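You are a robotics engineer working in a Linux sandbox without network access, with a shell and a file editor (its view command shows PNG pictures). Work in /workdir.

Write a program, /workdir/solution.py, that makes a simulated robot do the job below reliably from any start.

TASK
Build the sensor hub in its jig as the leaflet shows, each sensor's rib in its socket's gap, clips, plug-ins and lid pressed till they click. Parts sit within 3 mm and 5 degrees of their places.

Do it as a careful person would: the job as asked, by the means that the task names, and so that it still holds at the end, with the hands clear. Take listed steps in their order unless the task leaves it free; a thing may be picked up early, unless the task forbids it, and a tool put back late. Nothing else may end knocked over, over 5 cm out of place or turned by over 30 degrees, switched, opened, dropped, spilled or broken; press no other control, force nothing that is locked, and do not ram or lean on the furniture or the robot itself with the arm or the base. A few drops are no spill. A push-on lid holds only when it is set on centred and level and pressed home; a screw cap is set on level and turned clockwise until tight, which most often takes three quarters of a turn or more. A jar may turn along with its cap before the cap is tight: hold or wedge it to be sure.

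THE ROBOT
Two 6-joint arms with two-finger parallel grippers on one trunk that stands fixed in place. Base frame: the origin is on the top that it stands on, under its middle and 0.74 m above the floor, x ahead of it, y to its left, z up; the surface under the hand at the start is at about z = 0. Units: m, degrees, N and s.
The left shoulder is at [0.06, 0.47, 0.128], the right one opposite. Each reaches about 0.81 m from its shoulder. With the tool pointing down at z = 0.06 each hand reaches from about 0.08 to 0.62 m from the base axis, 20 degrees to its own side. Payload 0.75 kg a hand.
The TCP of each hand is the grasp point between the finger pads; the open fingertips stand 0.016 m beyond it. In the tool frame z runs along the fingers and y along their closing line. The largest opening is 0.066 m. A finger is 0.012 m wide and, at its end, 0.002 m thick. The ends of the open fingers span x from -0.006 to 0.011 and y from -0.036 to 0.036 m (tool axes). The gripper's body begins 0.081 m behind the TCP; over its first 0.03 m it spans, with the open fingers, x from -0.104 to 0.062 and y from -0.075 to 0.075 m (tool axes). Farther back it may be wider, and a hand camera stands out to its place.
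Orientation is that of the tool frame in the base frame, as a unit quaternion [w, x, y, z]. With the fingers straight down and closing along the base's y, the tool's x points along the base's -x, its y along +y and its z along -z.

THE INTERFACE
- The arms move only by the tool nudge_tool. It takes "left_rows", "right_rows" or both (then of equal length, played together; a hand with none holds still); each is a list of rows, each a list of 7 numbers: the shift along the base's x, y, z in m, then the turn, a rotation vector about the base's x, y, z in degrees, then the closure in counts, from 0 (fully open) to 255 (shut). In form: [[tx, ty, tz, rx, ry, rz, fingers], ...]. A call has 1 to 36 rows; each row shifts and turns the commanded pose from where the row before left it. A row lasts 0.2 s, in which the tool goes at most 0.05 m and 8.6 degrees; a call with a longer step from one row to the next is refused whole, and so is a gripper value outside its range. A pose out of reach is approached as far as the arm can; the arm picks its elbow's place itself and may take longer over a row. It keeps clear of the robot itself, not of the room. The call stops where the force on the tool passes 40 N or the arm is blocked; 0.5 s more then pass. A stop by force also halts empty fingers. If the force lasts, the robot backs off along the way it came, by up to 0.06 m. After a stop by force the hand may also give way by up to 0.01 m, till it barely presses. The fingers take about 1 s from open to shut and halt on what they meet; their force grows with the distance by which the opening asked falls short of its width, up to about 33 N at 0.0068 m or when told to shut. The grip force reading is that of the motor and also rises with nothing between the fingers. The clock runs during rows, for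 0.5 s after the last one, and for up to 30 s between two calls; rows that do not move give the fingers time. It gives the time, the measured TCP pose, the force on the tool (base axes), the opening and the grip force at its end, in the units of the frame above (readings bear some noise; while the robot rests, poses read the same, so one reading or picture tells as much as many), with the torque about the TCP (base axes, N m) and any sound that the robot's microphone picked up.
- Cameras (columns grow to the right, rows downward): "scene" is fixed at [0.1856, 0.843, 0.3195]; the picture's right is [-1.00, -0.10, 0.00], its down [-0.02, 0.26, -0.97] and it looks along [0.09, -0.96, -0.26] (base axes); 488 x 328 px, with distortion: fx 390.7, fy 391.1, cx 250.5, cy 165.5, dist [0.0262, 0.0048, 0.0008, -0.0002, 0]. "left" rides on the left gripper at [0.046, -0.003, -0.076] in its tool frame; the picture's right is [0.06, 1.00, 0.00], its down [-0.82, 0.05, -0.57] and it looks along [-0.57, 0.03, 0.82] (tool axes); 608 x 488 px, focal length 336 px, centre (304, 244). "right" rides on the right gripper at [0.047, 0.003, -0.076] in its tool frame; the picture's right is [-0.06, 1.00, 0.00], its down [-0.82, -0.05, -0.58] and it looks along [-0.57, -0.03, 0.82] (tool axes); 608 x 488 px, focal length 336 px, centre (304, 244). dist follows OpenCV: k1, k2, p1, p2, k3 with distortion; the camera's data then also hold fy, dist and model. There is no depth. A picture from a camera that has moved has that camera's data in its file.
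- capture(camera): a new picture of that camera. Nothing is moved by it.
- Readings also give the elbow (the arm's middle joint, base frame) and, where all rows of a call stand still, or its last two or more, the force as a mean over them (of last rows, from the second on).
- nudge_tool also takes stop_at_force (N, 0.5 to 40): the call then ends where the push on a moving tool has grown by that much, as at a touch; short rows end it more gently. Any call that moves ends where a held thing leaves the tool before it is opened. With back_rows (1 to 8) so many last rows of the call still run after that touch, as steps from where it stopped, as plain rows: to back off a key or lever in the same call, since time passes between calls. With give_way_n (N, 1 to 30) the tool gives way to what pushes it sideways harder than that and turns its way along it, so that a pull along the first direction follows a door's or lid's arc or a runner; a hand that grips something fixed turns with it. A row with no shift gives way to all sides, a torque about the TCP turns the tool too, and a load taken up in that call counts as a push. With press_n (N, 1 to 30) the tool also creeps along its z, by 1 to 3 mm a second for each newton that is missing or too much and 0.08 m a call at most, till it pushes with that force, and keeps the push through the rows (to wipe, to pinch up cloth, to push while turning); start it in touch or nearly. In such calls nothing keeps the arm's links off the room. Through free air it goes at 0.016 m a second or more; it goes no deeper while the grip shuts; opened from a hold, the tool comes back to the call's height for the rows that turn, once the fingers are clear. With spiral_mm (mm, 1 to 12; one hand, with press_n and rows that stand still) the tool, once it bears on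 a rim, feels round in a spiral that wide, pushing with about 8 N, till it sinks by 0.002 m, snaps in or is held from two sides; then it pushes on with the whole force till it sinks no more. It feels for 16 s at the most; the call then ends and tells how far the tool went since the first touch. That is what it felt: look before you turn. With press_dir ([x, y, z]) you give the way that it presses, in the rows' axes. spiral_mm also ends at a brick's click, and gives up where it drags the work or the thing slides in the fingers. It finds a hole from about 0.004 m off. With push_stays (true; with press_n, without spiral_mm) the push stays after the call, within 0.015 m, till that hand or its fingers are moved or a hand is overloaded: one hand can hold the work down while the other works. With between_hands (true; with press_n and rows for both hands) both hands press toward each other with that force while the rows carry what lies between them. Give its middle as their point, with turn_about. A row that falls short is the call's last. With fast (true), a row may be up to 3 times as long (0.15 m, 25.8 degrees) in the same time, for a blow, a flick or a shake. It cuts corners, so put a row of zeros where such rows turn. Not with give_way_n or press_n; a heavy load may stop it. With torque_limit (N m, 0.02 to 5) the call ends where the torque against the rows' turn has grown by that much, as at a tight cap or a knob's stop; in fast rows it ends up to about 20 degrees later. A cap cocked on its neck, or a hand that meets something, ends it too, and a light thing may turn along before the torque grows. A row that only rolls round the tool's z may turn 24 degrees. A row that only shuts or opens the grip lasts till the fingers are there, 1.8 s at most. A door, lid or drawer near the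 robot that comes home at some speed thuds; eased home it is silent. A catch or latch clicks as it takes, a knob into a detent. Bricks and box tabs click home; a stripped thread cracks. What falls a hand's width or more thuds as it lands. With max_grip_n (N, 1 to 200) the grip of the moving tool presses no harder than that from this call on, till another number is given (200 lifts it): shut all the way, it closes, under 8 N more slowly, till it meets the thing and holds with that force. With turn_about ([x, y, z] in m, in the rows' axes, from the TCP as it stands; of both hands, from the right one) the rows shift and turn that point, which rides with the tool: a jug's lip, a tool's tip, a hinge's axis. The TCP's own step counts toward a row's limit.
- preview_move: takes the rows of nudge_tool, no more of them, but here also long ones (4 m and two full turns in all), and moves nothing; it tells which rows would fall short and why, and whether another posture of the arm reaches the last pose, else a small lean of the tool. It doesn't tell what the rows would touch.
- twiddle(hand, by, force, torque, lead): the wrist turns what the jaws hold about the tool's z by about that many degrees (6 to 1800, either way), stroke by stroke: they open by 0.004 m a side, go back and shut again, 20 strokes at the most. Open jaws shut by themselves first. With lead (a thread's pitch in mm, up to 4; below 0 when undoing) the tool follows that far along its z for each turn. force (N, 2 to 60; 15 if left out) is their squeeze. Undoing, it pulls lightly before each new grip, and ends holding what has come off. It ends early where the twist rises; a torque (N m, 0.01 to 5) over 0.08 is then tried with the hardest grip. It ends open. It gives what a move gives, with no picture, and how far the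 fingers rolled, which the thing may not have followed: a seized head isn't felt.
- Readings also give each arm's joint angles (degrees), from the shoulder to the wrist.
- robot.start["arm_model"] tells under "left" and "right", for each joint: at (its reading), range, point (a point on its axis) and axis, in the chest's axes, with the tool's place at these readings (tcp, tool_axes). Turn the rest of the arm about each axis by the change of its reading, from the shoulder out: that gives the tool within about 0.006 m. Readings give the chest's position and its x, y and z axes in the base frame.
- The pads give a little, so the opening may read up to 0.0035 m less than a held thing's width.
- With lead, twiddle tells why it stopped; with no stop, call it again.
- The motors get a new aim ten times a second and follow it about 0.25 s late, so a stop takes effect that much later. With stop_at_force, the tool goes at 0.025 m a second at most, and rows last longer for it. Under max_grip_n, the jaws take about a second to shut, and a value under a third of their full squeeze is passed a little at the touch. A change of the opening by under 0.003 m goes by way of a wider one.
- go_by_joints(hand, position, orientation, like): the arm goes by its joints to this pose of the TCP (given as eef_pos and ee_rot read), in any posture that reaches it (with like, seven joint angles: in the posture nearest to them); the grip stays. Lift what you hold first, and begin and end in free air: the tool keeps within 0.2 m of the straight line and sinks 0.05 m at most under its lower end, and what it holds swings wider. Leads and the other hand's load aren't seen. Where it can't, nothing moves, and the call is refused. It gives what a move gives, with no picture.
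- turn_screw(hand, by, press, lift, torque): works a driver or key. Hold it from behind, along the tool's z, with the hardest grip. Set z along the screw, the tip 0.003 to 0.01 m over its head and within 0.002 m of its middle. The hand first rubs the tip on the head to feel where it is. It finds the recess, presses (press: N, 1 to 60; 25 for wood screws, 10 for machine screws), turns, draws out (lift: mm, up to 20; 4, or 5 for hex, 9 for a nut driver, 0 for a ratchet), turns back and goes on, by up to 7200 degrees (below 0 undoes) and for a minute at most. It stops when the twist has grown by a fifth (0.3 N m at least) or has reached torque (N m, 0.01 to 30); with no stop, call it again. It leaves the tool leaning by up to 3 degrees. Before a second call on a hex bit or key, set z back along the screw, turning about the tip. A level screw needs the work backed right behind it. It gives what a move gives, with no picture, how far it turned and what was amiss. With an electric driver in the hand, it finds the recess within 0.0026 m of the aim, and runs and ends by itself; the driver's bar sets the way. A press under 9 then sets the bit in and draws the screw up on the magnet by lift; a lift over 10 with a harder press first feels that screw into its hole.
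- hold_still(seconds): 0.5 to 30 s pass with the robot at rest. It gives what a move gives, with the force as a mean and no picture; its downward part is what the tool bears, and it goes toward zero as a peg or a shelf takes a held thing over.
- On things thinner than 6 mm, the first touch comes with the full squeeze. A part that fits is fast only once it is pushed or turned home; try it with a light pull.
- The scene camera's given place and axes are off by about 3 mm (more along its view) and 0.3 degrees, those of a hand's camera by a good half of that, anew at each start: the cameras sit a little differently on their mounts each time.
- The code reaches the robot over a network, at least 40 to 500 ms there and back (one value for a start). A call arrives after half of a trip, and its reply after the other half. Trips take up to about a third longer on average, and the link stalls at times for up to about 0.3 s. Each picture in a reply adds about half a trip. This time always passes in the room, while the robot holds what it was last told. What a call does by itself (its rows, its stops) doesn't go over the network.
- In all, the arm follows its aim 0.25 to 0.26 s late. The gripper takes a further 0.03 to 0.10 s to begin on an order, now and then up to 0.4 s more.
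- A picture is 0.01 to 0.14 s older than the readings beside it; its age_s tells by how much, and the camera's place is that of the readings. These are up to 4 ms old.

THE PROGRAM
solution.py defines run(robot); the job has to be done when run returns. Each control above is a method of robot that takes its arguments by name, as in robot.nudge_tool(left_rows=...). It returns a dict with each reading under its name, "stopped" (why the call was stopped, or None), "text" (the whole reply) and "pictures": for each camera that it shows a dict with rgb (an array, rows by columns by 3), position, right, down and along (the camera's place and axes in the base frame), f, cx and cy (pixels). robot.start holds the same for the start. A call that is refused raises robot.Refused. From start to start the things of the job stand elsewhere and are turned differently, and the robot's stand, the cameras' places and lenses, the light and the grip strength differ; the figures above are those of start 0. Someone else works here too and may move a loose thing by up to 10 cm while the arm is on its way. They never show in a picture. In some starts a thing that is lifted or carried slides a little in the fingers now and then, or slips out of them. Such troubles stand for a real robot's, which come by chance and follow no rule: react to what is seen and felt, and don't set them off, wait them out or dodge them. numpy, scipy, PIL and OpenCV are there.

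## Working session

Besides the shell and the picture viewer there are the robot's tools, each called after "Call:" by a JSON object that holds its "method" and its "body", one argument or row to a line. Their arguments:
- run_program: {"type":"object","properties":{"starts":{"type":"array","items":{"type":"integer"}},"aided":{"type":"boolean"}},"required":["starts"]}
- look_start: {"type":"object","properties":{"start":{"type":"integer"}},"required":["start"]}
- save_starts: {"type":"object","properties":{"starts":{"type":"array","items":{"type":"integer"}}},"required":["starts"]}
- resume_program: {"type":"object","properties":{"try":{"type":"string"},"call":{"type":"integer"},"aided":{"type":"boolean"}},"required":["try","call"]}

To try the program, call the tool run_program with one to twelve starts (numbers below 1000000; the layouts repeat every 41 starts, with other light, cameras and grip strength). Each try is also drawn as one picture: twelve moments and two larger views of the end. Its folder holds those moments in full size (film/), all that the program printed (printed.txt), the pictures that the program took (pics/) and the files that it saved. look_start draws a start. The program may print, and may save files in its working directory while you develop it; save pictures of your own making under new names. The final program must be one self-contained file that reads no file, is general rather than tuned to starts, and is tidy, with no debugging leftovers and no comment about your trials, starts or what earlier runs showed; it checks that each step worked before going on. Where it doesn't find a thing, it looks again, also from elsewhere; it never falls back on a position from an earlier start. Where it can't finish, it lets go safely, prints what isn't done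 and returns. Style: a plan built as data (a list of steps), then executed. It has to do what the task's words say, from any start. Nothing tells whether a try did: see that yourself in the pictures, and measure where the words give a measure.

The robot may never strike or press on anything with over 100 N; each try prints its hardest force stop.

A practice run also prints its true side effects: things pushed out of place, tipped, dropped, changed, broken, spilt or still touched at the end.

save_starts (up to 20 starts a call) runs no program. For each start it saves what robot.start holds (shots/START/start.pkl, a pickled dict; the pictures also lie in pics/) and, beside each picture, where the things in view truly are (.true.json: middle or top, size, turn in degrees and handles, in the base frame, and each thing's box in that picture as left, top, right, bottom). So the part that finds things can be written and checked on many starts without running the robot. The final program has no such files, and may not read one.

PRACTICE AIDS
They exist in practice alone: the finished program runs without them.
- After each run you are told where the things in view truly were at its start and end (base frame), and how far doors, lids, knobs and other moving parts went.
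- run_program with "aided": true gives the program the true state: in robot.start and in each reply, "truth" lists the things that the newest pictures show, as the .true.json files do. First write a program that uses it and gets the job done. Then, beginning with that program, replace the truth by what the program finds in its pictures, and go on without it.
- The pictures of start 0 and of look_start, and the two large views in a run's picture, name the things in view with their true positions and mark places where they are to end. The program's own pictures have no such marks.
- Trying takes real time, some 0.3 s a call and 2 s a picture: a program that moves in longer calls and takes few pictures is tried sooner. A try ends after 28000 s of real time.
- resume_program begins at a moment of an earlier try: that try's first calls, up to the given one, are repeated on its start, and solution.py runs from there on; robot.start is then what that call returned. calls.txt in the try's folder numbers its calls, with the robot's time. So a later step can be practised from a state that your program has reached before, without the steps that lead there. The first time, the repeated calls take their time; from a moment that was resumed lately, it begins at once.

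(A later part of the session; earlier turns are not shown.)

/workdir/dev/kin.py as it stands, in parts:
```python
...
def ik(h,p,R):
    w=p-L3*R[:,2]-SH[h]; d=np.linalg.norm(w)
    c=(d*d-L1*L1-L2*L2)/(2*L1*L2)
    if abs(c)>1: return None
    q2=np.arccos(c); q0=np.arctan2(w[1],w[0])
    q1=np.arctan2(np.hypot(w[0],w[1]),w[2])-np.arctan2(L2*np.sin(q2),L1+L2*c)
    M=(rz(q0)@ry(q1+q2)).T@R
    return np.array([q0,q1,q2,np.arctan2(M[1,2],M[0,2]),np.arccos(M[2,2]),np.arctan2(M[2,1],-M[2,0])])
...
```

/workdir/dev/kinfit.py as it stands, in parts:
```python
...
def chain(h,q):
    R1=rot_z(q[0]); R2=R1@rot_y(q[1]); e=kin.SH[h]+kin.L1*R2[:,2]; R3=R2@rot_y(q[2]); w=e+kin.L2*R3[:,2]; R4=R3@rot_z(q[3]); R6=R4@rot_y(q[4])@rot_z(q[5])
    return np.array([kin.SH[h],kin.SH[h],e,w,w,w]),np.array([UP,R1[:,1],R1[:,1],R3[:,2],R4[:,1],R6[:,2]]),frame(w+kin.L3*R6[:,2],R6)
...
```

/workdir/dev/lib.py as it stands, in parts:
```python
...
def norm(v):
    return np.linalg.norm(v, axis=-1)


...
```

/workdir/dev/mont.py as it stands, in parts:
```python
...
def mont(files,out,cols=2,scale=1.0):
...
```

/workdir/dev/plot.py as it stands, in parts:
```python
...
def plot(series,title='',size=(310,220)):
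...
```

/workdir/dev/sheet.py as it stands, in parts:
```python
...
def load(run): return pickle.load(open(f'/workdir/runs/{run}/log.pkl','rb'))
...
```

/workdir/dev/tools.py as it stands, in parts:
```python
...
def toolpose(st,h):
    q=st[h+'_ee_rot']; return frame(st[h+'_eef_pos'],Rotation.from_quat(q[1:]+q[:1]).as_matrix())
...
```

```bash
cd /workdir; cat dev/tools.py dev/sheet.py dev/build.py dev/ba_finger.py; sed -n 1,45p dev/ba_jig2.py; sed -n 1,45p dev/ba_board.py;  sed -n 1,70p dev/ba_parts.py
```

```text
import os; os.environ['OPENBLAS_NUM_THREADS']='1'
import sys,pickle,json,time,glob; sys.path.insert(0,'/workdir/dev')
import build; build.build()
from lib import *
import lib
from mont import mont
from sheet import load,zoom
np.set_printoptions(suppress=True,precision=2,linewidth=170)
def campose(p): 
    R=np.array([p['right'],p['down'],p['along']]).T; u,_,v=np.linalg.svd(R); return frame(p['position'],u@v)
def toolpose(st,h):
    q=st[h+'_ee_rot']; return frame(st[h+'_eef_pos'],Rotation.from_quat(q[1:]+q[:1]).as_matrix())
def mkview(e,pose=None):
    C=campose(e['pic']); h=e['cam']; v=View(e['pic'],C if pose is None else pose,inverse(toolpose(e['state'],h))@C,e['state'][h+'_opening'])
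    v.clear=cv2.erode(v.clear,np.ones((13,13),np.uint8)); return v
def overlay(view,items,scale=2,crop=None,gamma=.7,text='',mask=False,size=None):
    if crop=='auto':
        px=view.project(carry(items[0][1],items[0][0].corners)); c=(px.min(0)+px.max(0))/2; r=max(20,(px.max(0)-px.min(0)).max()*.65)
        crop=(c[0]-r,c[1]-r,c[0]+r,c[1]+r)
    if crop is None: crop=(0,0,608,400)
    if size: scale=size/(crop[2]-crop[0])
    A=np.array([[scale,0,-crop[0]*scale],[0,scale,-crop[1]*scale]],float)
    a=(255*(view.rgb[...,::-1]/255.)**gamma).astype(np.uint8)
    if mask: a[view.clear==0,2]=120
    a=cv2.warpAffine(a,A,(int(round((crop[2]-crop[0])*scale)),int(round((crop[3]-crop[1])*scale))),flags=cv2.INTER_CUBIC)
    for (shape,T),col in zip(items,itertools.cycle([(0,0,255),(0,255,255),(255,0,255),(255,255,0)])):
        o=shape.outline(carry(inverse(T),view.eye),5/scale/view.f,1.3/view.f)
        for u in view.project(carry(T,o.points))@A[:,:2].T+A[:,2]:
            if abs(u).max()<5000: cv2.circle(a,(int(u[0]*16),int(u[1]*16)),10,col,-1,cv2.LINE_AA,4)
    cv2.putText(a,text,(3,12),0,0.42,(0,255,255)); return a
def tw(t): return np.r_[t[:3]/MM,t[3:]/DEG]
def things(s): return json.load(open(f'/workdir/shots/{s}/pics/000_left.true.json'))['things']
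def turn_camera(view,shape,T,shift):
    """rotate T about the eye so that it moves by shift px"""
    c=view.project(carry(T,shape.middle)); a,b=view.rays([c,c+shift]); R=from_rotvec(np.cross(a,b))
    return frame(view.eye)@frame(R=R)@frame(-view.eye)@T
def coarse(view,shape,T,yaws,radius,blur,**k):
    res=[]
    for y in yaws:
        Ty=nudged(T,np.r_[0,0,0,0,0,y*DEG]); s,d=slide(view,shape,Ty,radius,blur,**k)
        m=carry(Ty,shape.middle); res.append((s,shifted(Ty,view.on_level(view.project(m)+d,m[2])-m)))
    res.sort(key=lambda r:-r[0]); return res
def bundle(make,P,free,views,poses,doubt,rounds=3,reach=2.5,pitch=3,sig=1.0,**k):
    P=dict(P); P0=dict(P); priors=list(poses); poses=list(poses)
    for it in range(rounds):
        sh=Shape(make(P)); d=[]
        for n in free:
            Q=dict(P); Q[n]+=0.01; d.append((Shape(make(Q)).ends-sh.ends)/0.01)
        nf=len(free); H=np.eye(nf)/sig**2; g=np.array([P0[n]-P[n] for n in free])/sig**2; sc=[]
        for i,v in enumerate(views):
            f=fit([v],sh,poses[i],doubt,(reach,),pitch,prior=priors[i],**k); poses[i]=T=f.pose; sc.append(f.score)
            e=Edges(v,sh,T,pitch,**k); e.match(T,reach); m,J=e.misses(T); w=e.weight/(1+(m/(.5*reach))**2)**2
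            o=e.outline; Jp=np.array([(((D[o.edge,0]*(1-o.along[:,None])+D[o.edge,1]*o.along[:,None])@T[:3,:3].T)*J[:,:3]).sum(1) for D in d]).T
            S=np.diag(doubt**-2.); A=np.linalg.inv((J.T*w)@J+S); B=(Jp.T*w)@J
            H+=(Jp.T*w)@Jp-B@A@B.T; g+=Jp.T@(w*m)-B@A@(J.T@(w*m)+S@twist_between(T,priors[i]))
        for n,x in zip(free,np.linalg.solve(H,g)): P[n]+=x
    sd=np.sqrt(np.diag(np.linalg.inv(H)))
    print('scores',np.array(sc)); print(', '.join(f'{n}={P[n]:.2f}'+(f'(±{s:.1f})' if s>.15 else '') for n,s in zip(free,sd)))
    return P,poses
import sys,pickle,cv2,numpy as np
sys.path.insert(0,'/workdir/dev')
from mont import mont
def load(run): return pickle.load(open(f'/workdir/runs/{run}/log.pkl','rb'))
def sheet(L,tags,crop,cols,scale,out='/workdir/v/a.png',gamma=0.8):
    ims=[]
    for i,e in enumerate(L):
        if e['tag'] in tags or i in tags:
            a=e['pic']['rgb'][crop[1]:crop[3],crop[0]:crop[2],::-1][::-1,::-1]
            a=(255*(a/255.)**gamma).astype(np.uint8).copy(); cv2.putText(a,str(i),(2,10),0,0.35,(0,255,255)); ims.append(a)
    mont(ims,out,cols,scale)
def zoom(rgb,crop,scale,out='/workdir/v/a.png',gamma=0.7,tick=20):
    a=rgb[crop[1]:crop[3],crop[0]:crop[2],::-1]
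    a=(255*(a/255.)**gamma).astype(np.uint8)
    a=cv2.resize(a,None,fx=scale,fy=scale,interpolation=cv2.INTER_CUBIC)
    for x in range(-(-crop[0]//tick)*tick,crop[2],tick):
        u=int((x-crop[0]+.5)*scale); cv2.line(a,(u,0),(u,6),(0,255,255)); cv2.putText(a,str(x),(u-10,18),0,0.35,(0,255,255))
    for y in range(-(-crop[1]//tick)*tick,crop[3],tick):
        u=int((y-crop[1]+.5)*scale); cv2.line(a,(0,u),(6,u),(0,255,255)); cv2.putText(a,str(y),(8,u+4),0,0.35,(0,255,255))
    if out: cv2.imwrite(out,a)
    return a
import glob,sys
def build(out='/workdir/dev/lib.py'):
    s='\n\n'.join(open(f).read() for f in sorted(glob.glob('/workdir/src/*.py')))
    open(out,'w').write(s); return s
if __name__=='__main__': build()
from tools import *
P=dict(xl=-6,xh=6,y0=0,y1=1.7,XL=-16,XH=19,Y0=2,Y1=20,zt=16)
def make(p,o):
    g=type('o',(),p); out=[]
    for s in (-1,1):
        f=lambda a,b,c,d:[(x,s*(y+o*500)) for x,y in [(a,c),(b,c),(b,d),(a,d)][::s]]
        out.append(prism(f(g.XL,g.XH,g.Y0,g.Y1),f(g.xl,g.xh,g.y0,g.y1),-35,g.zt,'black'))
    return Shape(out)
groups=[[e for e in load('007_start2') if e['tag']=='grip'][:-1],[e for e in load('006_start1') if e['tag']=='grip'][:-1]]
for s in range(30):
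    d=pickle.load(open(f'../shots/{s}/start.pkl','rb'))
    for h in ('left','right'): groups.append([dict(cam=h,pic=d['pictures'][h],state=d)])
G=[]
for g in groups:
    vs=[]
    for e in g:
        X=inverse(toolpose(e['state'],e['cam']))@campose(e['pic']) if not vs else vs[0][0].pose
        v=View(e['pic'],X); v.clear[300:]=0; o=e['state'][e['cam']+'_opening']
        if o<.03: v.clear[225:,:200]=0; v.clear[225:,410:]=0
        vs.append((v,o))
    G.append([vs,np.eye(4)])
names=[k for k in P if k not in('Y1',)]; doubt=np.r_[[1.6*MM]*3,[.2*DEG]*3]; S=np.diag(doubt**-2.)
def sil(e):
    k=(e.outline.faces==-1).any(1); e.outline=Outline(*(c[k] for c in e.outline)); e.contrast=e.contrast[k]; return e
for reach in (20,20,14,10,8,6,4,3,3,2,2,2,2):
    H=np.eye(len(names))*.3; gr=np.zeros(len(names)); rms=[]
    for g in G:
        for rep in range(2):
            T=g[1]; Ms=[];Js=[];Ws=[];Ps=[]
            for v,o in g[0]:
                sh=make(P,o); e=sil(Edges(v,sh,T,3)); e.match(T,reach); m,J=e.misses(T); w=e.weight/(1+(m/(.5*reach))**2)**2; ol=e.outline
                d=[(make({**P,n:P[n]+.01},o).ends-sh.ends)/.01 for n in names]
                Ps.append(np.array([((D[ol.edge,0]*(1-ol.along[:,None])+D[ol.edge,1]*ol.along[:,None])*J[:,:3]).sum(1) for D in d]).T); Ms.append(m);Js.append(J);Ws.append(w)
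            m,J,w,Jp=map(np.concatenate,(Ms,Js,Ws,Ps)); A=np.linalg.inv((J.T*w)@J+S); B=(Jp.T*w)@J; r=J.T@(w*m)+S@twist_between(T,np.eye(4))
            g[1]=nudged(T,A@r)
        H+=(Jp.T*w)@Jp-B@A@B.T; gr+=Jp.T@(w*m)-B@A@r; rms.append(np.median(abs(m)))
    for n,x in zip(names,np.linalg.solve(H,gr)): P[n]+=x
print({k:round(v,2) for k,v in P.items()},np.array(rms[:20])); X=np.array([tw(twist_between(np.eye(4),g[1])) for g in G]); print(X.mean(0),X.std(0)); print(X[[8,9,30,31]])
from tools import *
import kin
lib.PAINT['floor']=(.53,.54,.55)
P=dict(px=110.5,py=78.6,pz=8,bx0=85.4,bx1=95.7,by0=56.3,by1=66.7,bxi=60.6,byi=35.4,bz=11.8,fz=14,sz=13,lx=81,ly=52,lt=3,lz=20.5,sr=2.1,sc=34,st=.9,sx=56,sy=36,so=46,wx=104,wy=72,wr=4.3,top=38,ox=85,oy=56,lbx=81.5,lby=52.5)
def make(p):
    g=type('o',(),p)
    s=[slab((0,0),(2*g.px,2*g.py),(0,g.pz),'alloy'),slab((0,0),(2*g.lx-2,2*g.ly-2),(8,g.fz),'floor')]+walls((0,0),(2*g.ox,2*g.oy),5,(8,g.sz),'grey')+walls((0,0),(2*g.lx,2*g.ly),g.lt,(10,g.lz),'grey')
    for a in (-1,1):
        for b in (-1,1):
            s+=[box((a*g.bx0,a*g.bx1),(b*g.byi,b*g.by1),(g.pz,g.bz),'black'),box((a*g.bxi,a*g.bx0),(b*g.by0,b*g.by1),(g.pz,g.bz),'black'),disc((a*g.wx,b*g.wy),g.wr,(8,8.3),'dark')]
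    for c in [(-g.sx,-g.sy),(-g.sx,g.sy),(g.so,-g.sy),(g.sx,g.sy)]:
        s+=[disc(c,g.sr,(g.fz,g.sc),'brass',sides=12),disc(c,g.sr,(g.sc,g.top),'brass',g.st,12)]
    return s
sh=Shape(make(P)); views=[];poses=[];meta=[]
for s,J in ((3,(.245,.05)),(43,(.295,-.05)),(14,(.245,0))):
    T=frame((*J,0),rot_z(-90*DEG))
    for e in load(f'007_start{s}'):
        if e['tag'] not in('jig','fine'): continue
        v=mkview(e); c=coarse(v,sh,T,range(-6,7,3),44,4)
        f=max((fit([v],sh,x[1],spread(20,10,5,5),(12,8,5,3),8) for x in c[:2]),key=lambda f:f.score); v.layers={}
        if f.score>.4: views.append(v); poses.append(f.pose); meta.append((s,e['cam'],e['tag'],T,e['state']))
        else: print('bad',s,e['cam'],f.score)
for s in (3,43,14):
  for h in ('left','right'):
    I=[i for i,m in enumerate(meta) if m[:3]==(s,h,'jig')]
    print(s,h); Q,_=bundle(make,P,[k for k in P if k not in('pz','sx','lbx','lby')],[views[i] for i in I],[poses[i] for i in I],spread(20,10,5,5),4,2)
out=[]
for v,T,m in zip(views,poses,meta):
    f=fit([v],sh,T,spread(20,10,5,5),(2,2),2); out.append((*m,v.pose,m[3]@inverse(f.pose)@v.pose,f.information))
pickle.dump(out,open('kin_data.pkl','wb'))
from tools import *
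P=dict(t=1.6,hr=3.2,rr=6,fx=19,fy=-32,fa=21,fb=8,ft=1.5,fz=9,gx=-19,gy=-32,ga=31,gb=19.4,gt=2.5,gz=7,sp=26,sy=0,sa=25.4,sb=15.4,st=2.4,sz=6,g0=3,g1=7.3,rx=30,ry=31,ra=25.4,rb=20.4,rt=2.4,rz=8,kx=0,ky=31,ka=22,kb=16,kz=23.6,kt=1.6,k0=4,hx=56,hy=36,ho=46,bx=67,by=46)
CH=[(36.7,-19.8,8,4),(60,4.6,6,9),(-42.5,-20.2,6,4),(-60,-12,8,8)]
def make(p):
    g=type('o',(),p); t=g.t
    s=[slab((0,0),(2*g.bx,2*g.by),(0,t),'pcb')]
    for c in [(-g.hx,-g.hy),(-g.hx,g.hy),(g.ho,-g.hy),(g.hx,g.hy)]: s+=[disc(c,g.rr,(t-.1,t+.02),'gold'),disc(c,g.hr,(t-.1,t+.04),'dark')]
    s+=walls((g.fx,g.fy),(g.fa,g.fb),g.ft,(t,g.fz),'black')+walls((g.gx,g.gy),(g.ga,g.gb),g.gt,(t,g.gz),'green')
    for k in (-1.5,-.5,.5,1.5): s+=walls((k*g.sp,g.sy),(g.sa,g.sb),g.st,(t,g.sz),'beige',(g.g0,g.g1))
    for k in (-1,1): s+=walls((k*g.rx,g.ry),(g.ra,g.rb),g.rt,(t,g.rz),'black')
    s+=[slab((g.kx,g.ky),(g.ka,g.kb),(t,g.k0),'grey')]+[slab((g.kx+k*(g.ka-g.kt),g.ky),(g.kt,g.kb),(g.k0,g.kz),'grey') for k in np.linspace(-.5,.5,6)]
    return s
E=load('006_start2')[:5]+load('007_start2')[:11]; views=[];poses=[]; sh=Shape(make(P)); T=frame((.45,.16,0),rot_z(-90*DEG))
for e in E:
    v=mkview(e); c=coarse(v,sh,T,range(-6,7,3),60,4)
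    f=max((fit([v],sh,x[1],spread(20,10,5,5),(12,8,5,3),6) for x in c[:3]),key=lambda f:f.score); print(round(f.score,2),end=' ')
    if f.score>.3: views.append(v); poses.append(f.pose)
free=[k for k in P if k not in('t','hx')]
P,poses=bundle(make,P,free,views,poses,spread(20,10,5,5),4,4)
P,poses=bundle(make,P,free,views,poses,spread(20,10,5,5),5,2)
sh=Shape(make(P))
mont([overlay(views[i],[(sh,poses[i])],2.1,(70,0,520,300)) for i in (1,8)],'/workdir/v/a.png',2)
from tools import *
A=load('006_start1');B=load('007_start1');C=load('006_start2');Dd=load('007_start2')
O=lambda p:type('o',(),p)
def sensor(p):
    g=O(p); return [slab((0,0),(20,g.b),(0,g.h),'white'),box((g.r0,g.r1),(-4,-g.ry),(0,g.rh),'white'),box((g.s0,g.s1),(-.3,.3),(g.h,g.hz),'brown'),box((g.h0,g.h1),(-g.hy,g.hy),(g.hz,g.top),'black')]
def relay(p):
    g=O(p); return [slab((0,0),(20,g.b),(0,g.h),'blue'),slab((g.x,g.y),(g.la,g.lb),(g.h-1,g.h+.05),'white')]
def block(p):
    g=O(p); return [slab((0,0),(25,g.b),(0,g.h),'green')]+[disc((k*g.p,g.y),g.r,(g.h-1,g.h+g.sh),'dark',sides=10) for k in (-1.5,-.5,.5,1.5)]+[slab((k*g.p,g.side*g.b/2),(g.w,.1),(g.z0,g.z1),'black') for k in (-1.5,-.5,.5,1.5)]
def fuse(p):
    g=O(p); return [slab((0,0),(g.a,g.b),(g.z0,g.z1),'red'),slab((0,0),(19,g.cb),(g.z1,g.h),'red')]+[slab((k*g.x,0),(g.w,g.t),(0,g.z0),'grey') for k in (-1,1)]
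def spacer(p):
    g=O(p); return [disc((0,0),6.2,(0,g.h),'white'),disc((0,0),g.c,(g.h-1,g.h+.02),'grey'),disc((0,0),g.r,(g.h-1,g.h+.05),'dark')]
def clip(p):
    g=O(p); return [disc((0,0),6.5,(0,g.h),'yellow')]
def lid(p):
    g=O(p); return [slab((0,0),(170,g.b),(0,g.h),'lid'),slab((g.x,g.y),(g.ba,g.bb),(g.h,g.top),'maroon')]+[slab((g.vx+k*g.p,y),(g.w,g.l),(g.h-1,g.h+.05),'dark') for k in range(-4,5) for y in (g.v0,g.v1)]
def tray(p):
    g=O(p); return walls((0,0),(230,g.b),g.t,(0,g.h),'black')+[slab((0,0),(225,135),(0,4),'dark')]
ims=[]
def run(make,P,E,T,rad=50,fixed=(),d=spread(10,6,2.5,5),yaws=range(-8,9,4),n=4):
    sh=Shape(make(P)); views=[];poses=[]
    for e in E:
        v=mkview(e); c=coarse(v,sh,T,yaws,rad,3)
        f=max((fit([v],sh,x[1],d,(8,5,3),3) for x in c[:3]),key=lambda f:f.score)
        if f.score>.3: views.append(v); poses.append(f.pose)
    print(make.__name__,len(E),len(views))
    if not views: return
    free=[k for k in P if k not in fixed]
    P,poses=bundle(make,P,free,views,poses,d,8,3,2); sh=Shape(make(P))
    ims.extend(overlay(views[i],[(sh,poses[i])],crop='auto',size=235) for i in np.linspace(0,len(views)-1,n).astype(int))
tag=lambda t,*L:[e for l in L for e in l if e['tag']==t]
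F=lambda x,y,yaw,z=0:frame((x,y,z),rot_z(yaw*DEG))
run(sensor,dict(b=10,h=11,r0=2.8,r1=6.2,ry=8,rh=9,s0=-9,s1=-1,hz=31,h0=-9,h1=-1,hy=1.5,top=37),tag('sensor',A,B),F(.083,-.171,-88))
run(relay,dict(b=15,h=24,x=0,y=0,la=13,lb=9),tag('relay',A,B),F(.486,-.324,-65),n=2)
run(block,dict(b=14,h=18,p=6,y=0,r=2,sh=.6,w=4,z0=9,z1=13,side=-1),tag('block',A,B),F(.039,-.213,20),fixed=['side'])
Tf=frame((.316,-.401,.008),rot_z(82*DEG)@rot_x(126*DEG))@frame((0,0,-.0095)); Tg=frame((.316,-.401,.008),rot_z(82*DEG)@rot_x(-126*DEG))@frame((0,0,-.0095))
for T in (Tf,Tg): run(fuse,dict(a=18.5,b=4,z0=6.5,z1=17,cb=5,h=19,x=4.6,w=5.2,t=1.5),tag('fuse',A,B),T,n=3)
run(spacer,dict(h=13,c=3.8,r=2.5),tag('spacer',C,Dd),F(.298,.272,0,.004),n=1)
run(clip,dict(h=14),tag('clip',C),F(.134,.138,0),n=1)
run(lid,dict(b=112,h=46,x=0,y=0,ba=100,bb=30,top=66,vx=0,p=10,w=2.5,l=16,v0=-34,v1=34),tag('lid',A,B),F(.407,-.199,73))
run(tray,dict(b=140,t=4,h=10),tag('tray',load('007_start14'))[4:],F(.246,-.273,-86),n=2)
mont(ims,'/workdir/v/a.png',8)
```

View /workdir/start0/pics/000_scene.png

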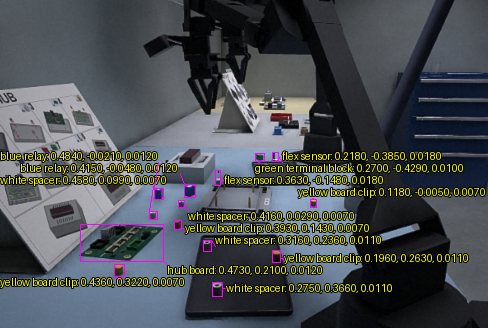

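View /workdir/start0/pics/000_left.png

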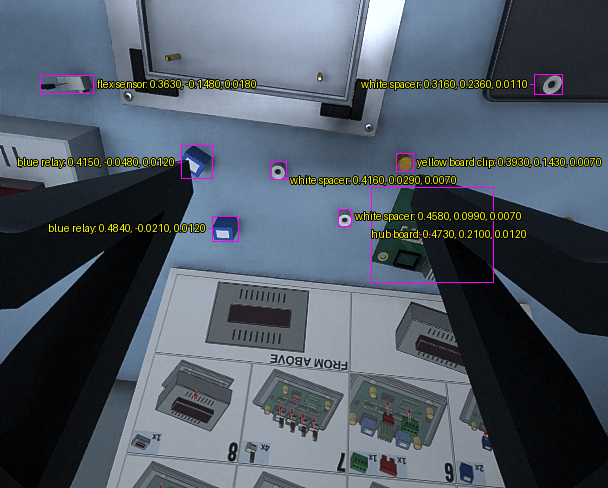

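View /workdir/start0/pics/000_right.png

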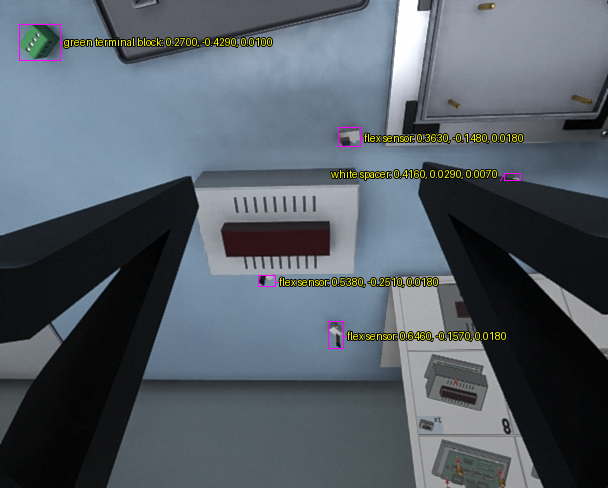

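```bash
cd /workdir; cat dev/plot.py dev/mont.py; python3 -c "
import json
d=json.load(open('shots/0/pics/000_left.true.json'))
print(d.keys())
for t in d['things']: print(t)
import pickle
s=pickle.load(open('shots/0/start.pkl','rb'))
print(s.keys()); print(s['arm_model']['left'])
"; cat solution.py | head -60
```

```text
import cv2,numpy as np
def plot(series,title='',size=(310,220)):
    a=np.full((size[1],size[0],3),255,np.uint8)
    X=np.concatenate([s[0] for s in series]);Y=np.concatenate([s[1] for s in series]); x0,x1,y0,y1=X.min(),X.max(),Y.min(),Y.max()
    f=lambda x,y:(int(20+(x-x0)/(x1-x0+1e-9)*(size[0]-30)),int(size[1]-20-(y-y0)/(y1-y0+1e-9)*(size[1]-40)))
    cv2.line(a,f(0,y0),f(0,y1),(200,200,200)); cv2.line(a,f(x0,0),f(x1,0),(200,200,200))
    for s,c in zip(series,[(0,0,255),(255,0,0),(0,160,0),(0,0,0),(200,0,200),(0,160,160)]):
        for x,y in zip(*s): cv2.circle(a,f(x,y),2,c,-1)
    cv2.putText(a,f'{title} y[{y0:.2f},{y1:.2f}]',(3,12),0,.4,0); cv2.putText(a,f'x[{x0:.2f},{x1:.2f}]',(3,size[1]-4),0,.4,0); cv2.rectangle(a,(0,0),(size[0]-1,size[1]-1),0)
    return a
import sys, cv2, numpy as np
def mont(files,out,cols=2,scale=1.0):
    ims=[cv2.imread(f) if isinstance(f,str) else f for f in files]
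    ims=[cv2.resize(i,None,fx=scale,fy=scale,interpolation=cv2.INTER_CUBIC if scale>1 else cv2.INTER_AREA) for i in ims]
    h=max(i.shape[0] for i in ims); w=max(i.shape[1] for i in ims)
    rows=(len(ims)+cols-1)//cols
    M=np.zeros((rows*h,cols*w,3),np.uint8)
    for k,i in enumerate(ims):
        M[k//cols*h:k//cols*h+i.shape[0],k%cols*w:k%cols*w+i.shape[1]]=i
    cv2.imwrite(out,M)
if __name__=='__main__':
    mont(sys.argv[4:],sys.argv[1],int(sys.argv[2]),float(sys.argv[3]))
dict_keys(['time_s', 'things'])
{'name': 'hub board', 'centre': [0.473, 0.21, 0.012], 'size': [0.134, 0.092, 0.024], 'yaw': -97.0, 'tilt': 0, 'foot_top_z': [0.0, 0.024], 'box': [371, 187, 493, 282]}
{'name': 'white spacer', 'centre': [0.316, 0.236, 0.011], 'size': [0.013, 0.012, 0.013], 'yaw': 159.0, 'tilt': 0, 'foot_top_z': [0.004, 0.017], 'box': [534, 74, 562, 94]}
{'name': 'white spacer', 'centre': [0.275, 0.366, 0.011], 'size': [0.013, 0.012, 0.013], 'yaw': -108.0, 'tilt': 0, 'foot_top_z': [0.004, 0.017]}
{'name': 'white spacer', 'centre': [0.458, 0.099, 0.007], 'size': [0.013, 0.012, 0.013], 'yaw': 122.0, 'tilt': 0, 'foot_top_z': [0.0, 0.013], 'box': [338, 209, 351, 226]}
{'name': 'white spacer', 'centre': [0.416, 0.029, 0.007], 'size': [0.013, 0.012, 0.013], 'yaw': 149.0, 'tilt': 0, 'foot_top_z': [0.0, 0.013], 'box': [271, 161, 286, 179]}
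{'name': 'yellow board clip', 'centre': [0.436, 0.322, 0.007], 'size': [0.013, 0.013, 0.014], 'yaw': 25.0, 'tilt': 0, 'foot_top_z': [0.0, 0.014]}
{'name': 'yellow board clip', 'centre': [0.196, 0.263, 0.011], 'size': [0.013, 0.013, 0.014], 'yaw': 38.0, 'tilt': 0, 'foot_top_z': [0.004, 0.018]}
{'name': 'yellow board clip', 'centre': [0.393, 0.143, 0.007], 'size': [0.013, 0.013, 0.014], 'yaw': -175.0, 'tilt': 0, 'foot_top_z': [0.0, 0.014], 'box': [396, 153, 413, 171]}
{'name': 'yellow board clip', 'centre': [0.118, -0.005, 0.007], 'size': [0.013, 0.013, 0.014], 'yaw': -161.0, 'tilt': 0, 'foot_top_z': [0.0, 0.014]}
{'name': 'flex sensor', 'centre': [0.646, -0.157, 0.018], 'size': [0.02, 0.013, 0.037], 'yaw': -137.0, 'tilt': 0, 'foot_top_z': [0.0, 0.037]}
{'name': 'flex sensor', 'centre': [0.218, -0.385, 0.018], 'size': [0.02, 0.013, 0.037], 'yaw': 150.0, 'tilt': 0, 'foot_top_z': [0.0, 0.037]}
{'name': 'flex sensor', 'centre': [0.538, -0.251, 0.018], 'size': [0.02, 0.013, 0.037], 'yaw': 43.0, 'tilt': 0, 'foot_top_z': [0.0, 0.037]}
{'name': 'flex sensor', 'centre': [0.363, -0.148, 0.018], 'size': [0.02, 0.013, 0.037], 'yaw': 97.0, 'tilt': 0, 'foot_top_z': [0.0, 0.037], 'box': [40, 75, 93, 93]}
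{'name': 'blue relay', 'centre': [0.415, -0.048, 0.012], 'size': [0.02, 0.015, 0.024], 'yaw': -120.0, 'tilt': 0, 'foot_top_z': [0.0, 0.024], 'box': [181, 145, 212, 178]}
{'name': 'blue relay', 'centre': [0.484, -0.021, 0.012], 'size': [0.02, 0.015, 0.024], 'yaw': 95.0, 'tilt': 0, 'foot_top_z': [0.0, 0.024], 'box': [212, 216, 238, 241]}
{'name': 'green terminal block', 'centre': [0.27, -0.429, 0.01], 'size': [0.025, 0.014, 0.019], 'yaw': 126.0, 'tilt': 0, 'foot_top_z': [0.0, 0.019]}
dict_keys(['stopped', 'text', 'time_s', 'left_eef_pos', 'left_ee_rot', 'left_ft_force', 'left_torque', 'left_opening', 'left_gripper_force', 'left_joint angles', 'left_elbow', 'right_eef_pos', 'right_ee_rot', 'right_ft_force', 'right_torque', 'right_opening', 'right_gripper_force', 'right_joint angles', 'right_elbow', 'chest position', 'chest axes', 'pictures', 'arm_model'])
{'at': [55.1, 35.36, 0.0, 36.05, 0.1, 109.6, 54.84], 'range': [[-175.0, 175.0], [-104.0, 70.0], [0.0, 0.0], [2.0, 178.0], [-175.0, 175.0], [-105.0, 126.0], [-175.0, 175.0]], 'point': [[0.06, 0.47, -0.048], [0.06, 0.47, 0.0], [0.06, 0.47, 0.0], [0.1871, 0.2878, 0.2102], [0.2956, 0.1323, 0.274], [0.3498, 0.0546, 0.3058], [0.3486, 0.056, 0.2011]], 'axis': [[0.0, 0.0, -1.0], [0.8202, 0.5721, 0.0], [0.0, 0.0, 0.0], [0.8202, 0.5721, 0.0], [-0.5423, 0.7774, -0.3187], [0.8205, 0.5717, -0.0017], [0.0115, -0.0135, 0.9998]], 'slides': [False, False, False, False, False, False, False], 'tcp': [0.3476, 0.0573, 0.1061], 'tool_axes': [[-0.9999, 0.0043, 0.0108], [0.0045, 0.9999, 0.0135], [-0.0107, 0.0135, -0.9999]]}
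import sys; sys.path.insert(0,'/workdir/dev')
from base1 import *
def park(b,h):
    sg=1 if h=='left' else -1
    b.sweep(h,[([0.32,sg*0.47,0.2],DOWN)])
def run(robot):
    b=Bot(robot); T=things(); rng=np.random.default_rng(START)
    J={1:(.245,-.05),2:(.29,-.05),3:(.245,.05),14:(.245,0)}[START%41]
    park(b,'left'); park(b,'right')
    if START==1:
        h='right'; Y=[-140,-70,0,70,140]
        b.ring(h,T[11]['centre'],'sensor',Y,0.062,0.02,15)
        b.ring(h,T[13]['centre'],'relay',Y[:4],0.05,0.0,20)
        b.ring(h,T[15]['centre'],'block',[-100,-50,0,50],0.062,0.0,20)
        b.ring(h,[0.316,-0.401,0],'fuse',Y[:4],0.05,0.0,15)
        b.ring(h,[0.41,-0.2,0],'lid',[-100,-50,0,50,100],0.15,0.05,0,0.15)
        b.ring(h,[0.25,-0.3,0],'tray',Y,0.16,0.0,0,0.16)
        b.hop('left',[0.3,0.12,0.1],DOWN)
        b.hop(h,[0.3,-0.1,0.17],rz(D(90))@ry(D(-50))@DOWN)
        for y in (0,-45,-90,-135,-180,90):
            if y==90: b.hop('left',[0.3,0.12,0.1],DOWN,0.1)
            b.hop('left',[0.3,0.12,0.1],rz(D(y))@DOWN,0.1); b.cap(h,'hand'); b.cap('left','handl')
    elif START==2:
        h='left'
        b.ring(h,T[0]['centre'],'board',[-150,-110,-70,-30,10,50,90,130],0.07,0.015,8)
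        b.ring(h,T[0]['centre'],'board',[-50,0,50],0.048,0.0,25)
        b.ring(h,T[1]['centre'],'spacer',[-90,0,90],0.04,0.0,25)
        b.ring(h,T[8]['centre'],'clip',[-40,0,40],0.04,0.0,25)
        b.ring(h,[0.382,-0.064,0],'fuse',[-30,0,30],0.045,-0.02,25)
        b.hop(h,[0.45,0.5,0.1],DOWN)
        for g in (0,60,120,160,200,230,255):
            b.g[h]=g; b.sweep(h,[],extra=4); b.cap(h,'grip')
    else:
        for h in ('left','right'):
            n=0
            while n<22:
                R=rz(b.az(h,[*J,0])+D(rng.uniform(-150,150)))@ry(D(rng.uniform(-35,25)))@rx(D(rng.uniform(-10,10)))@DOWN
                z=rng.uniform(.08,.2); p=np.array([*J,z])+np.r_[rng.uniform(-.04,.04,2),0]
                ray=R@np.array([-.3,0,1]); cam=R@np.array([.046,0,-.076]); p[:2]-=(cam+ray*(z+cam[2])/-ray[2])[:2]
                w=p-.15*R[:,2]
                if not(.15<w[0]<.36 and .13<p[0]<.38 and ok(h,p,R)): continue
                if b.hop(h,p,R): b.cap(h,'jig'); n+=1
            sg=1 if h=='left' else -1
            b.ring(h,[0.25,sg*.28+J[1],0],'tray',[-120,-40,40,120],0.16,0.0,0,0.16)
            R=rz(D(-sg*60))@DOWN; p=np.array([J[0],J[1]+sg*.03,.075]); b.hop(h,p,R); b.cap(h,'fine')
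            for k in range(40):
                q=p+rng.normal(0,1,3)*.004 if k%8==0 else b.cmd[h][0]+rng.normal(0,1,3)*.0015
                b.sweep(h,[(q,R)],extra=k%2)
                if k%2: b.cap(h,'fine')
            b.sweep(h,[([p[0],p[1],.12],R)]); park(b,h)
    b.save()
```

```bash
cd /workdir/dev; cat > layouts.py <<'EOF'
import json,glob,numpy as np,cv2
from mont import mont
def layout(s):
    out=[]
    for k in (s,s+41,s+82):
        for c in ('left','right','scene'):
            try: T=json.load(open(f'/workdir/shots/{k}/pics/000_{c}.true.json'))['things']
            except Exception: continue
            for t in T:
                if not any(o['name']==t['name'] and np.linalg.norm(np.subtract(o['centre'],t['centre']))<.003 for o in out): out.append(t)
    return out
if __name__=='__main__':
    ims=[]; names={}
    col={'hub board':(0,100,0),'white spacer':(255,255,255),'yellow board clip':(0,220,255),'flex sensor':(255,0,255),'blue relay':(255,0,0),'green terminal block':(0,255,0)}
    for s in range(41):
        a=np.full((170,240,3),150,np.uint8); f=lambda p:(int(120-p[1]*200),int(150-p[0]*200))
        for y in (.47,-.47): cv2.circle(a,f((.06,y)),118,(120,120,120)); cv2.circle(a,f((.06,y)),10,(0,0,0))
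        cv2.circle(a,f((0,0)),9,(0,0,0))
        for t in layout(s):
            names[t['name']]=names.get(t['name'],0)+1
            c,sz,y=t['centre'],t['size'],np.radians(t['yaw']); R=np.array([[np.cos(y),-np.sin(y)],[np.sin(y),np.cos(y)]])
            P=np.array([f(np.array(c[:2])+R@(np.array(k)*sz[:2]/2)) for k in ((1,1),(1,-1),(-1,-1),(-1,1))])
            cv2.polylines(a,[P],True,col.get(t['name'],(0,0,255)))
        cv2.putText(a,str(s),(2,12),0,.4,0); cv2.rectangle(a,(0,0),(239,169),0); ims.append(a)
    mont(ims,'/workdir/v/a.png',7); print(names)
EOF
python3 layouts.py
```

```text
{'hub board': 41, 'white spacer': 135, 'yellow board clip': 145, 'flex sensor': 152, 'blue relay': 80, 'green terminal block': 40, 'red fuse': 27, 'hub lid': 19, 'hub base': 10, 'spacer tray': 5, 'plug-in tray': 3, 'hub leaflet': 2}
```

View /workdir/v/a.png

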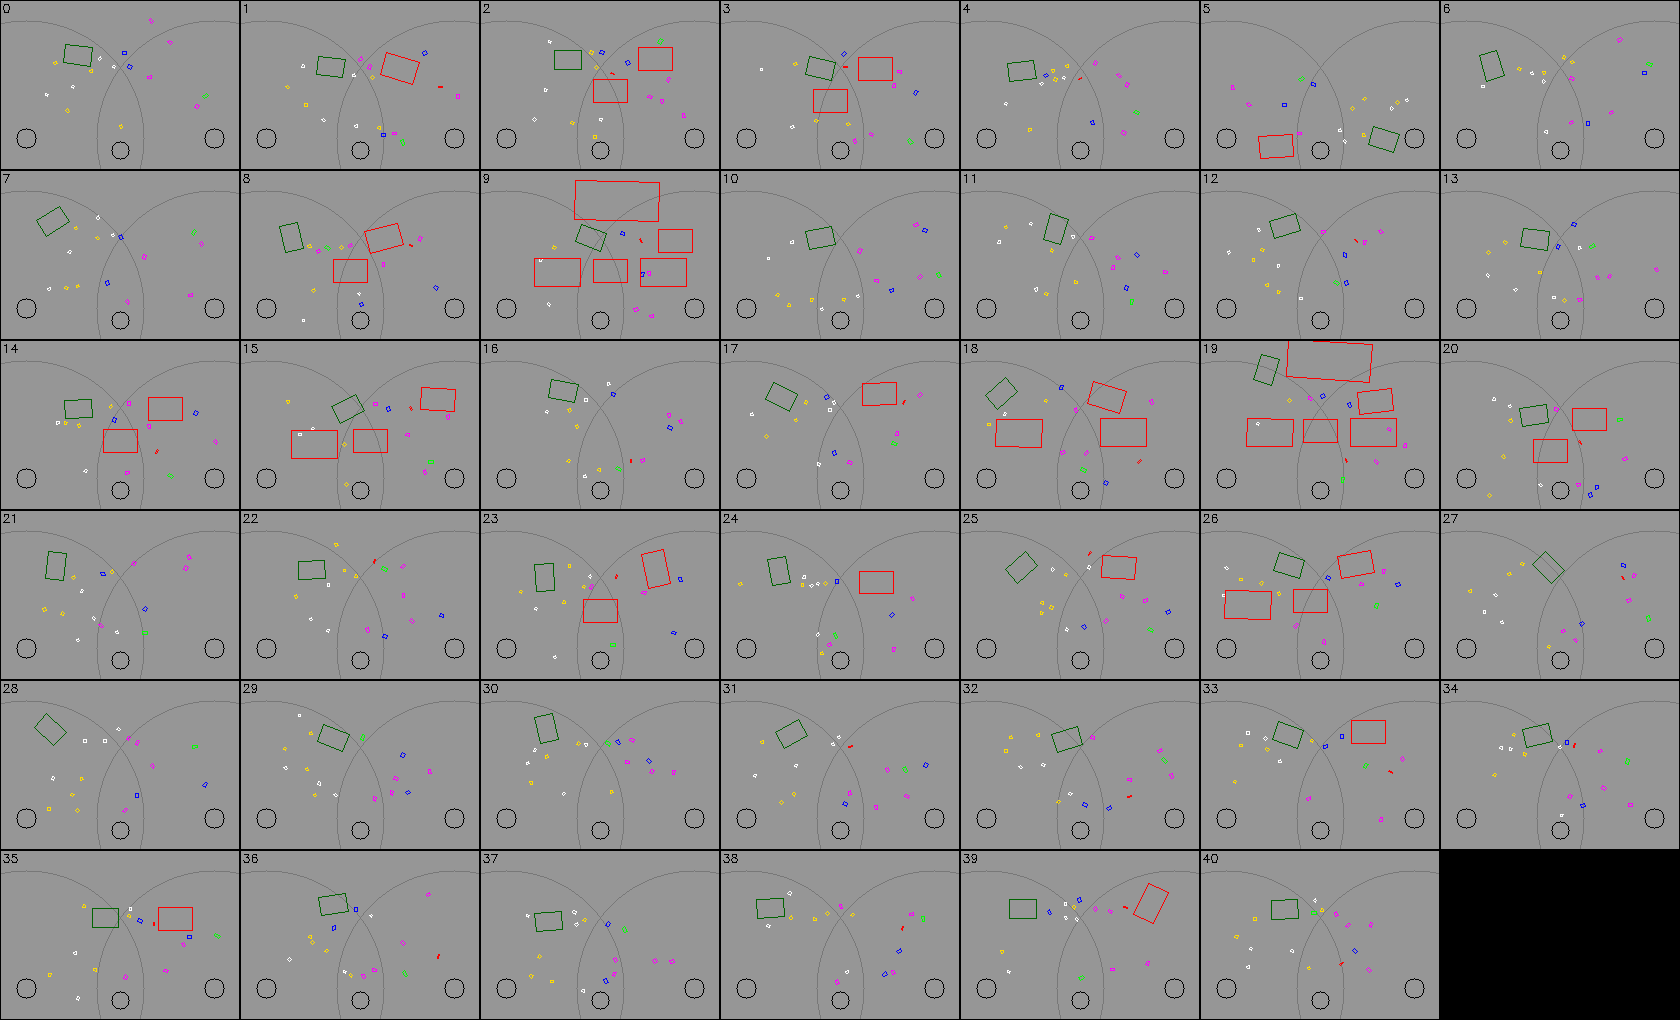

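```bash
cd /workdir/dev; cat > stiff.py <<'EOF'
from kinfit import *
from plot import plot
ims=[]
S=[[] for _ in range(6)]; dq=[]
for s in (3,14,43):
    M=pickle.load(open(f'../runs/007_start{s}/moves.pkl','rb'))
    X=[];Y=[]
    for h,p,R,st in M:
        T=toolpose(st,h); q=kin.ik(h,T[:3,3],T[:3,:3]); qc=kin.ik(h,p,R)
        if q is None or qc is None: continue
        P,A,F=chain(h,q); J=np.r_[np.cross(A,F[:3,3]-P).T,A.T]
        tau=J.T@np.r_[st[h+'_ft_force'],st[h+'_torque']]
        X.append((qc-q)/DEG);Y.append(tau)
    X=np.array(X);Y=np.array(Y)
    for j in range(6): S[j].append((X[-42:-3,j],Y[-42:-3,j]))
    print(s,[round(np.polyfit(X[-42:-3,j]*DEG,Y[-42:-3,j],1)[0],1) for j in range(6)])
    for e in load(f'007_start{s}'):
        h=e['cam']; T=toolpose(e['state'],h); q=kin.ik(h,T[:3,3],T[:3,:3]); r=np.delete(e['state'][h+'_joint angles'],2)
        dq.append(np.r_[q/DEG,r])
dq=np.array(dq); print(dq[:3])
for j in range(6):
    c=np.polyfit(dq[:,6+j],dq[:,j],1); print(j,c,(dq[:,j]-np.sign(c[0])*dq[:,6+j]).mean(),(dq[:,j]-np.polyval(c,dq[:,6+j])).std())
print({k:v for k,v in e['pic'].items() if k!='rgb'}); print(e['pic']['right'].tolist()); print(M[-5][3]['text'])
mont([plot(s,str(j)) for j,s in enumerate(S)],'../v/a.png',3)
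EOF
python3 stiff.py
```

```text
3 [np.float64(-14.9), np.float64(26.3), np.float64(-209.3), np.float64(-10.6), np.float64(231.2), np.float64(-2.6)]
14 [np.float64(-24.3), np.float64(-2.7), np.float64(-225.9), np.float64(-21.8), np.float64(89.3), np.float64(0.1)]
43 [np.float64(-3.1), np.float64(-4.7), np.float64(-193.2), np.float64(-15.4), np.float64(141.0), np.float64(-2.1)]
[[ -52.86   47.84   42.39  -18.95  102.78  134.28   52.9    36.6    53.6    18.9   102.8  -134.3 ]
 [ -69.13    9.9   110.69    5.25   33.66   -1.21   69.1    -1.3   121.9    -5.3    33.8     1.2 ]
 [ -70.22   18.75   76.01    3.97   84.28   16.57   70.2     7.5    87.2    -3.9    84.4   -16.6 ]]
0 [-0.25 15.89] 63.60538058342789 64.46370180954177
1 [ 1.   11.23] 11.213632966926554 0.05126006960506727
2 [  1.   -11.12] -11.182800029747279 0.08563635010765251
3 [-0.11  0.5 ] 1.2181367335405975 8.836987457188009
4 [ 1.   -0.03] -0.05533139302941897 0.08320149541009743
5 [-0.02 -2.33] -0.5183689379884782 63.17722806357549
{'position': array([ 0.27, -0.13,  0.14]), 'right': array([-0.83,  0.55,  0.02]), 'down': array([0.46, 0.69, 0.56]), 'along': array([ 0.3 ,  0.48, -0.83]), 'f': 336.3, 'cx': 304.0, 'cy': 244.0, 'age_s': 0.1}
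[-0.835, 0.55, 0.0162]
time_s: 349.4
left_eef_pos: [0.3203, 0.4671, 0.2035]
left_ee_rot: [-0.003, 0.001, 1.0, -0.007]
left_ft_force: [0.7, 0.9, 0.4]
left_torque: [0.02, 0.0, -0.01]
left_opening: 0.0659
left_gripper_force: 0.0
left_joint angles: [0.0, -18.1, 0.0, 113.5, 0.8, 85.1, -0.2]
left_elbow: [0.0229, 0.47, 0.432]
right_eef_pos: [0.2891, -0.089, 0.067]
right_ee_rot: [-0.01, -0.501, 0.866, 0.004]
right_ft_force: [1.2, 2.0, 0.0]
right_torque: [-0.04, 0.03, -0.01]
right_opening: 0.0659
right_gripper_force: 0.1
right_joint angles: [58.5, 22.6, 0.0, 90.0, 1.0, 68.2, -2.0]
right_elbow: [0.1491, -0.3249, 0.3818]
right joints allow a turn about the tool's z of: [170.0, -170.0]
chest position: [-0.0, -0.0001, 0.128]
chest axes: [[1.0, 0.0, 0.0], [0.0, 1.0, 0.0], [0.0, 0.0, 1.0]]
```

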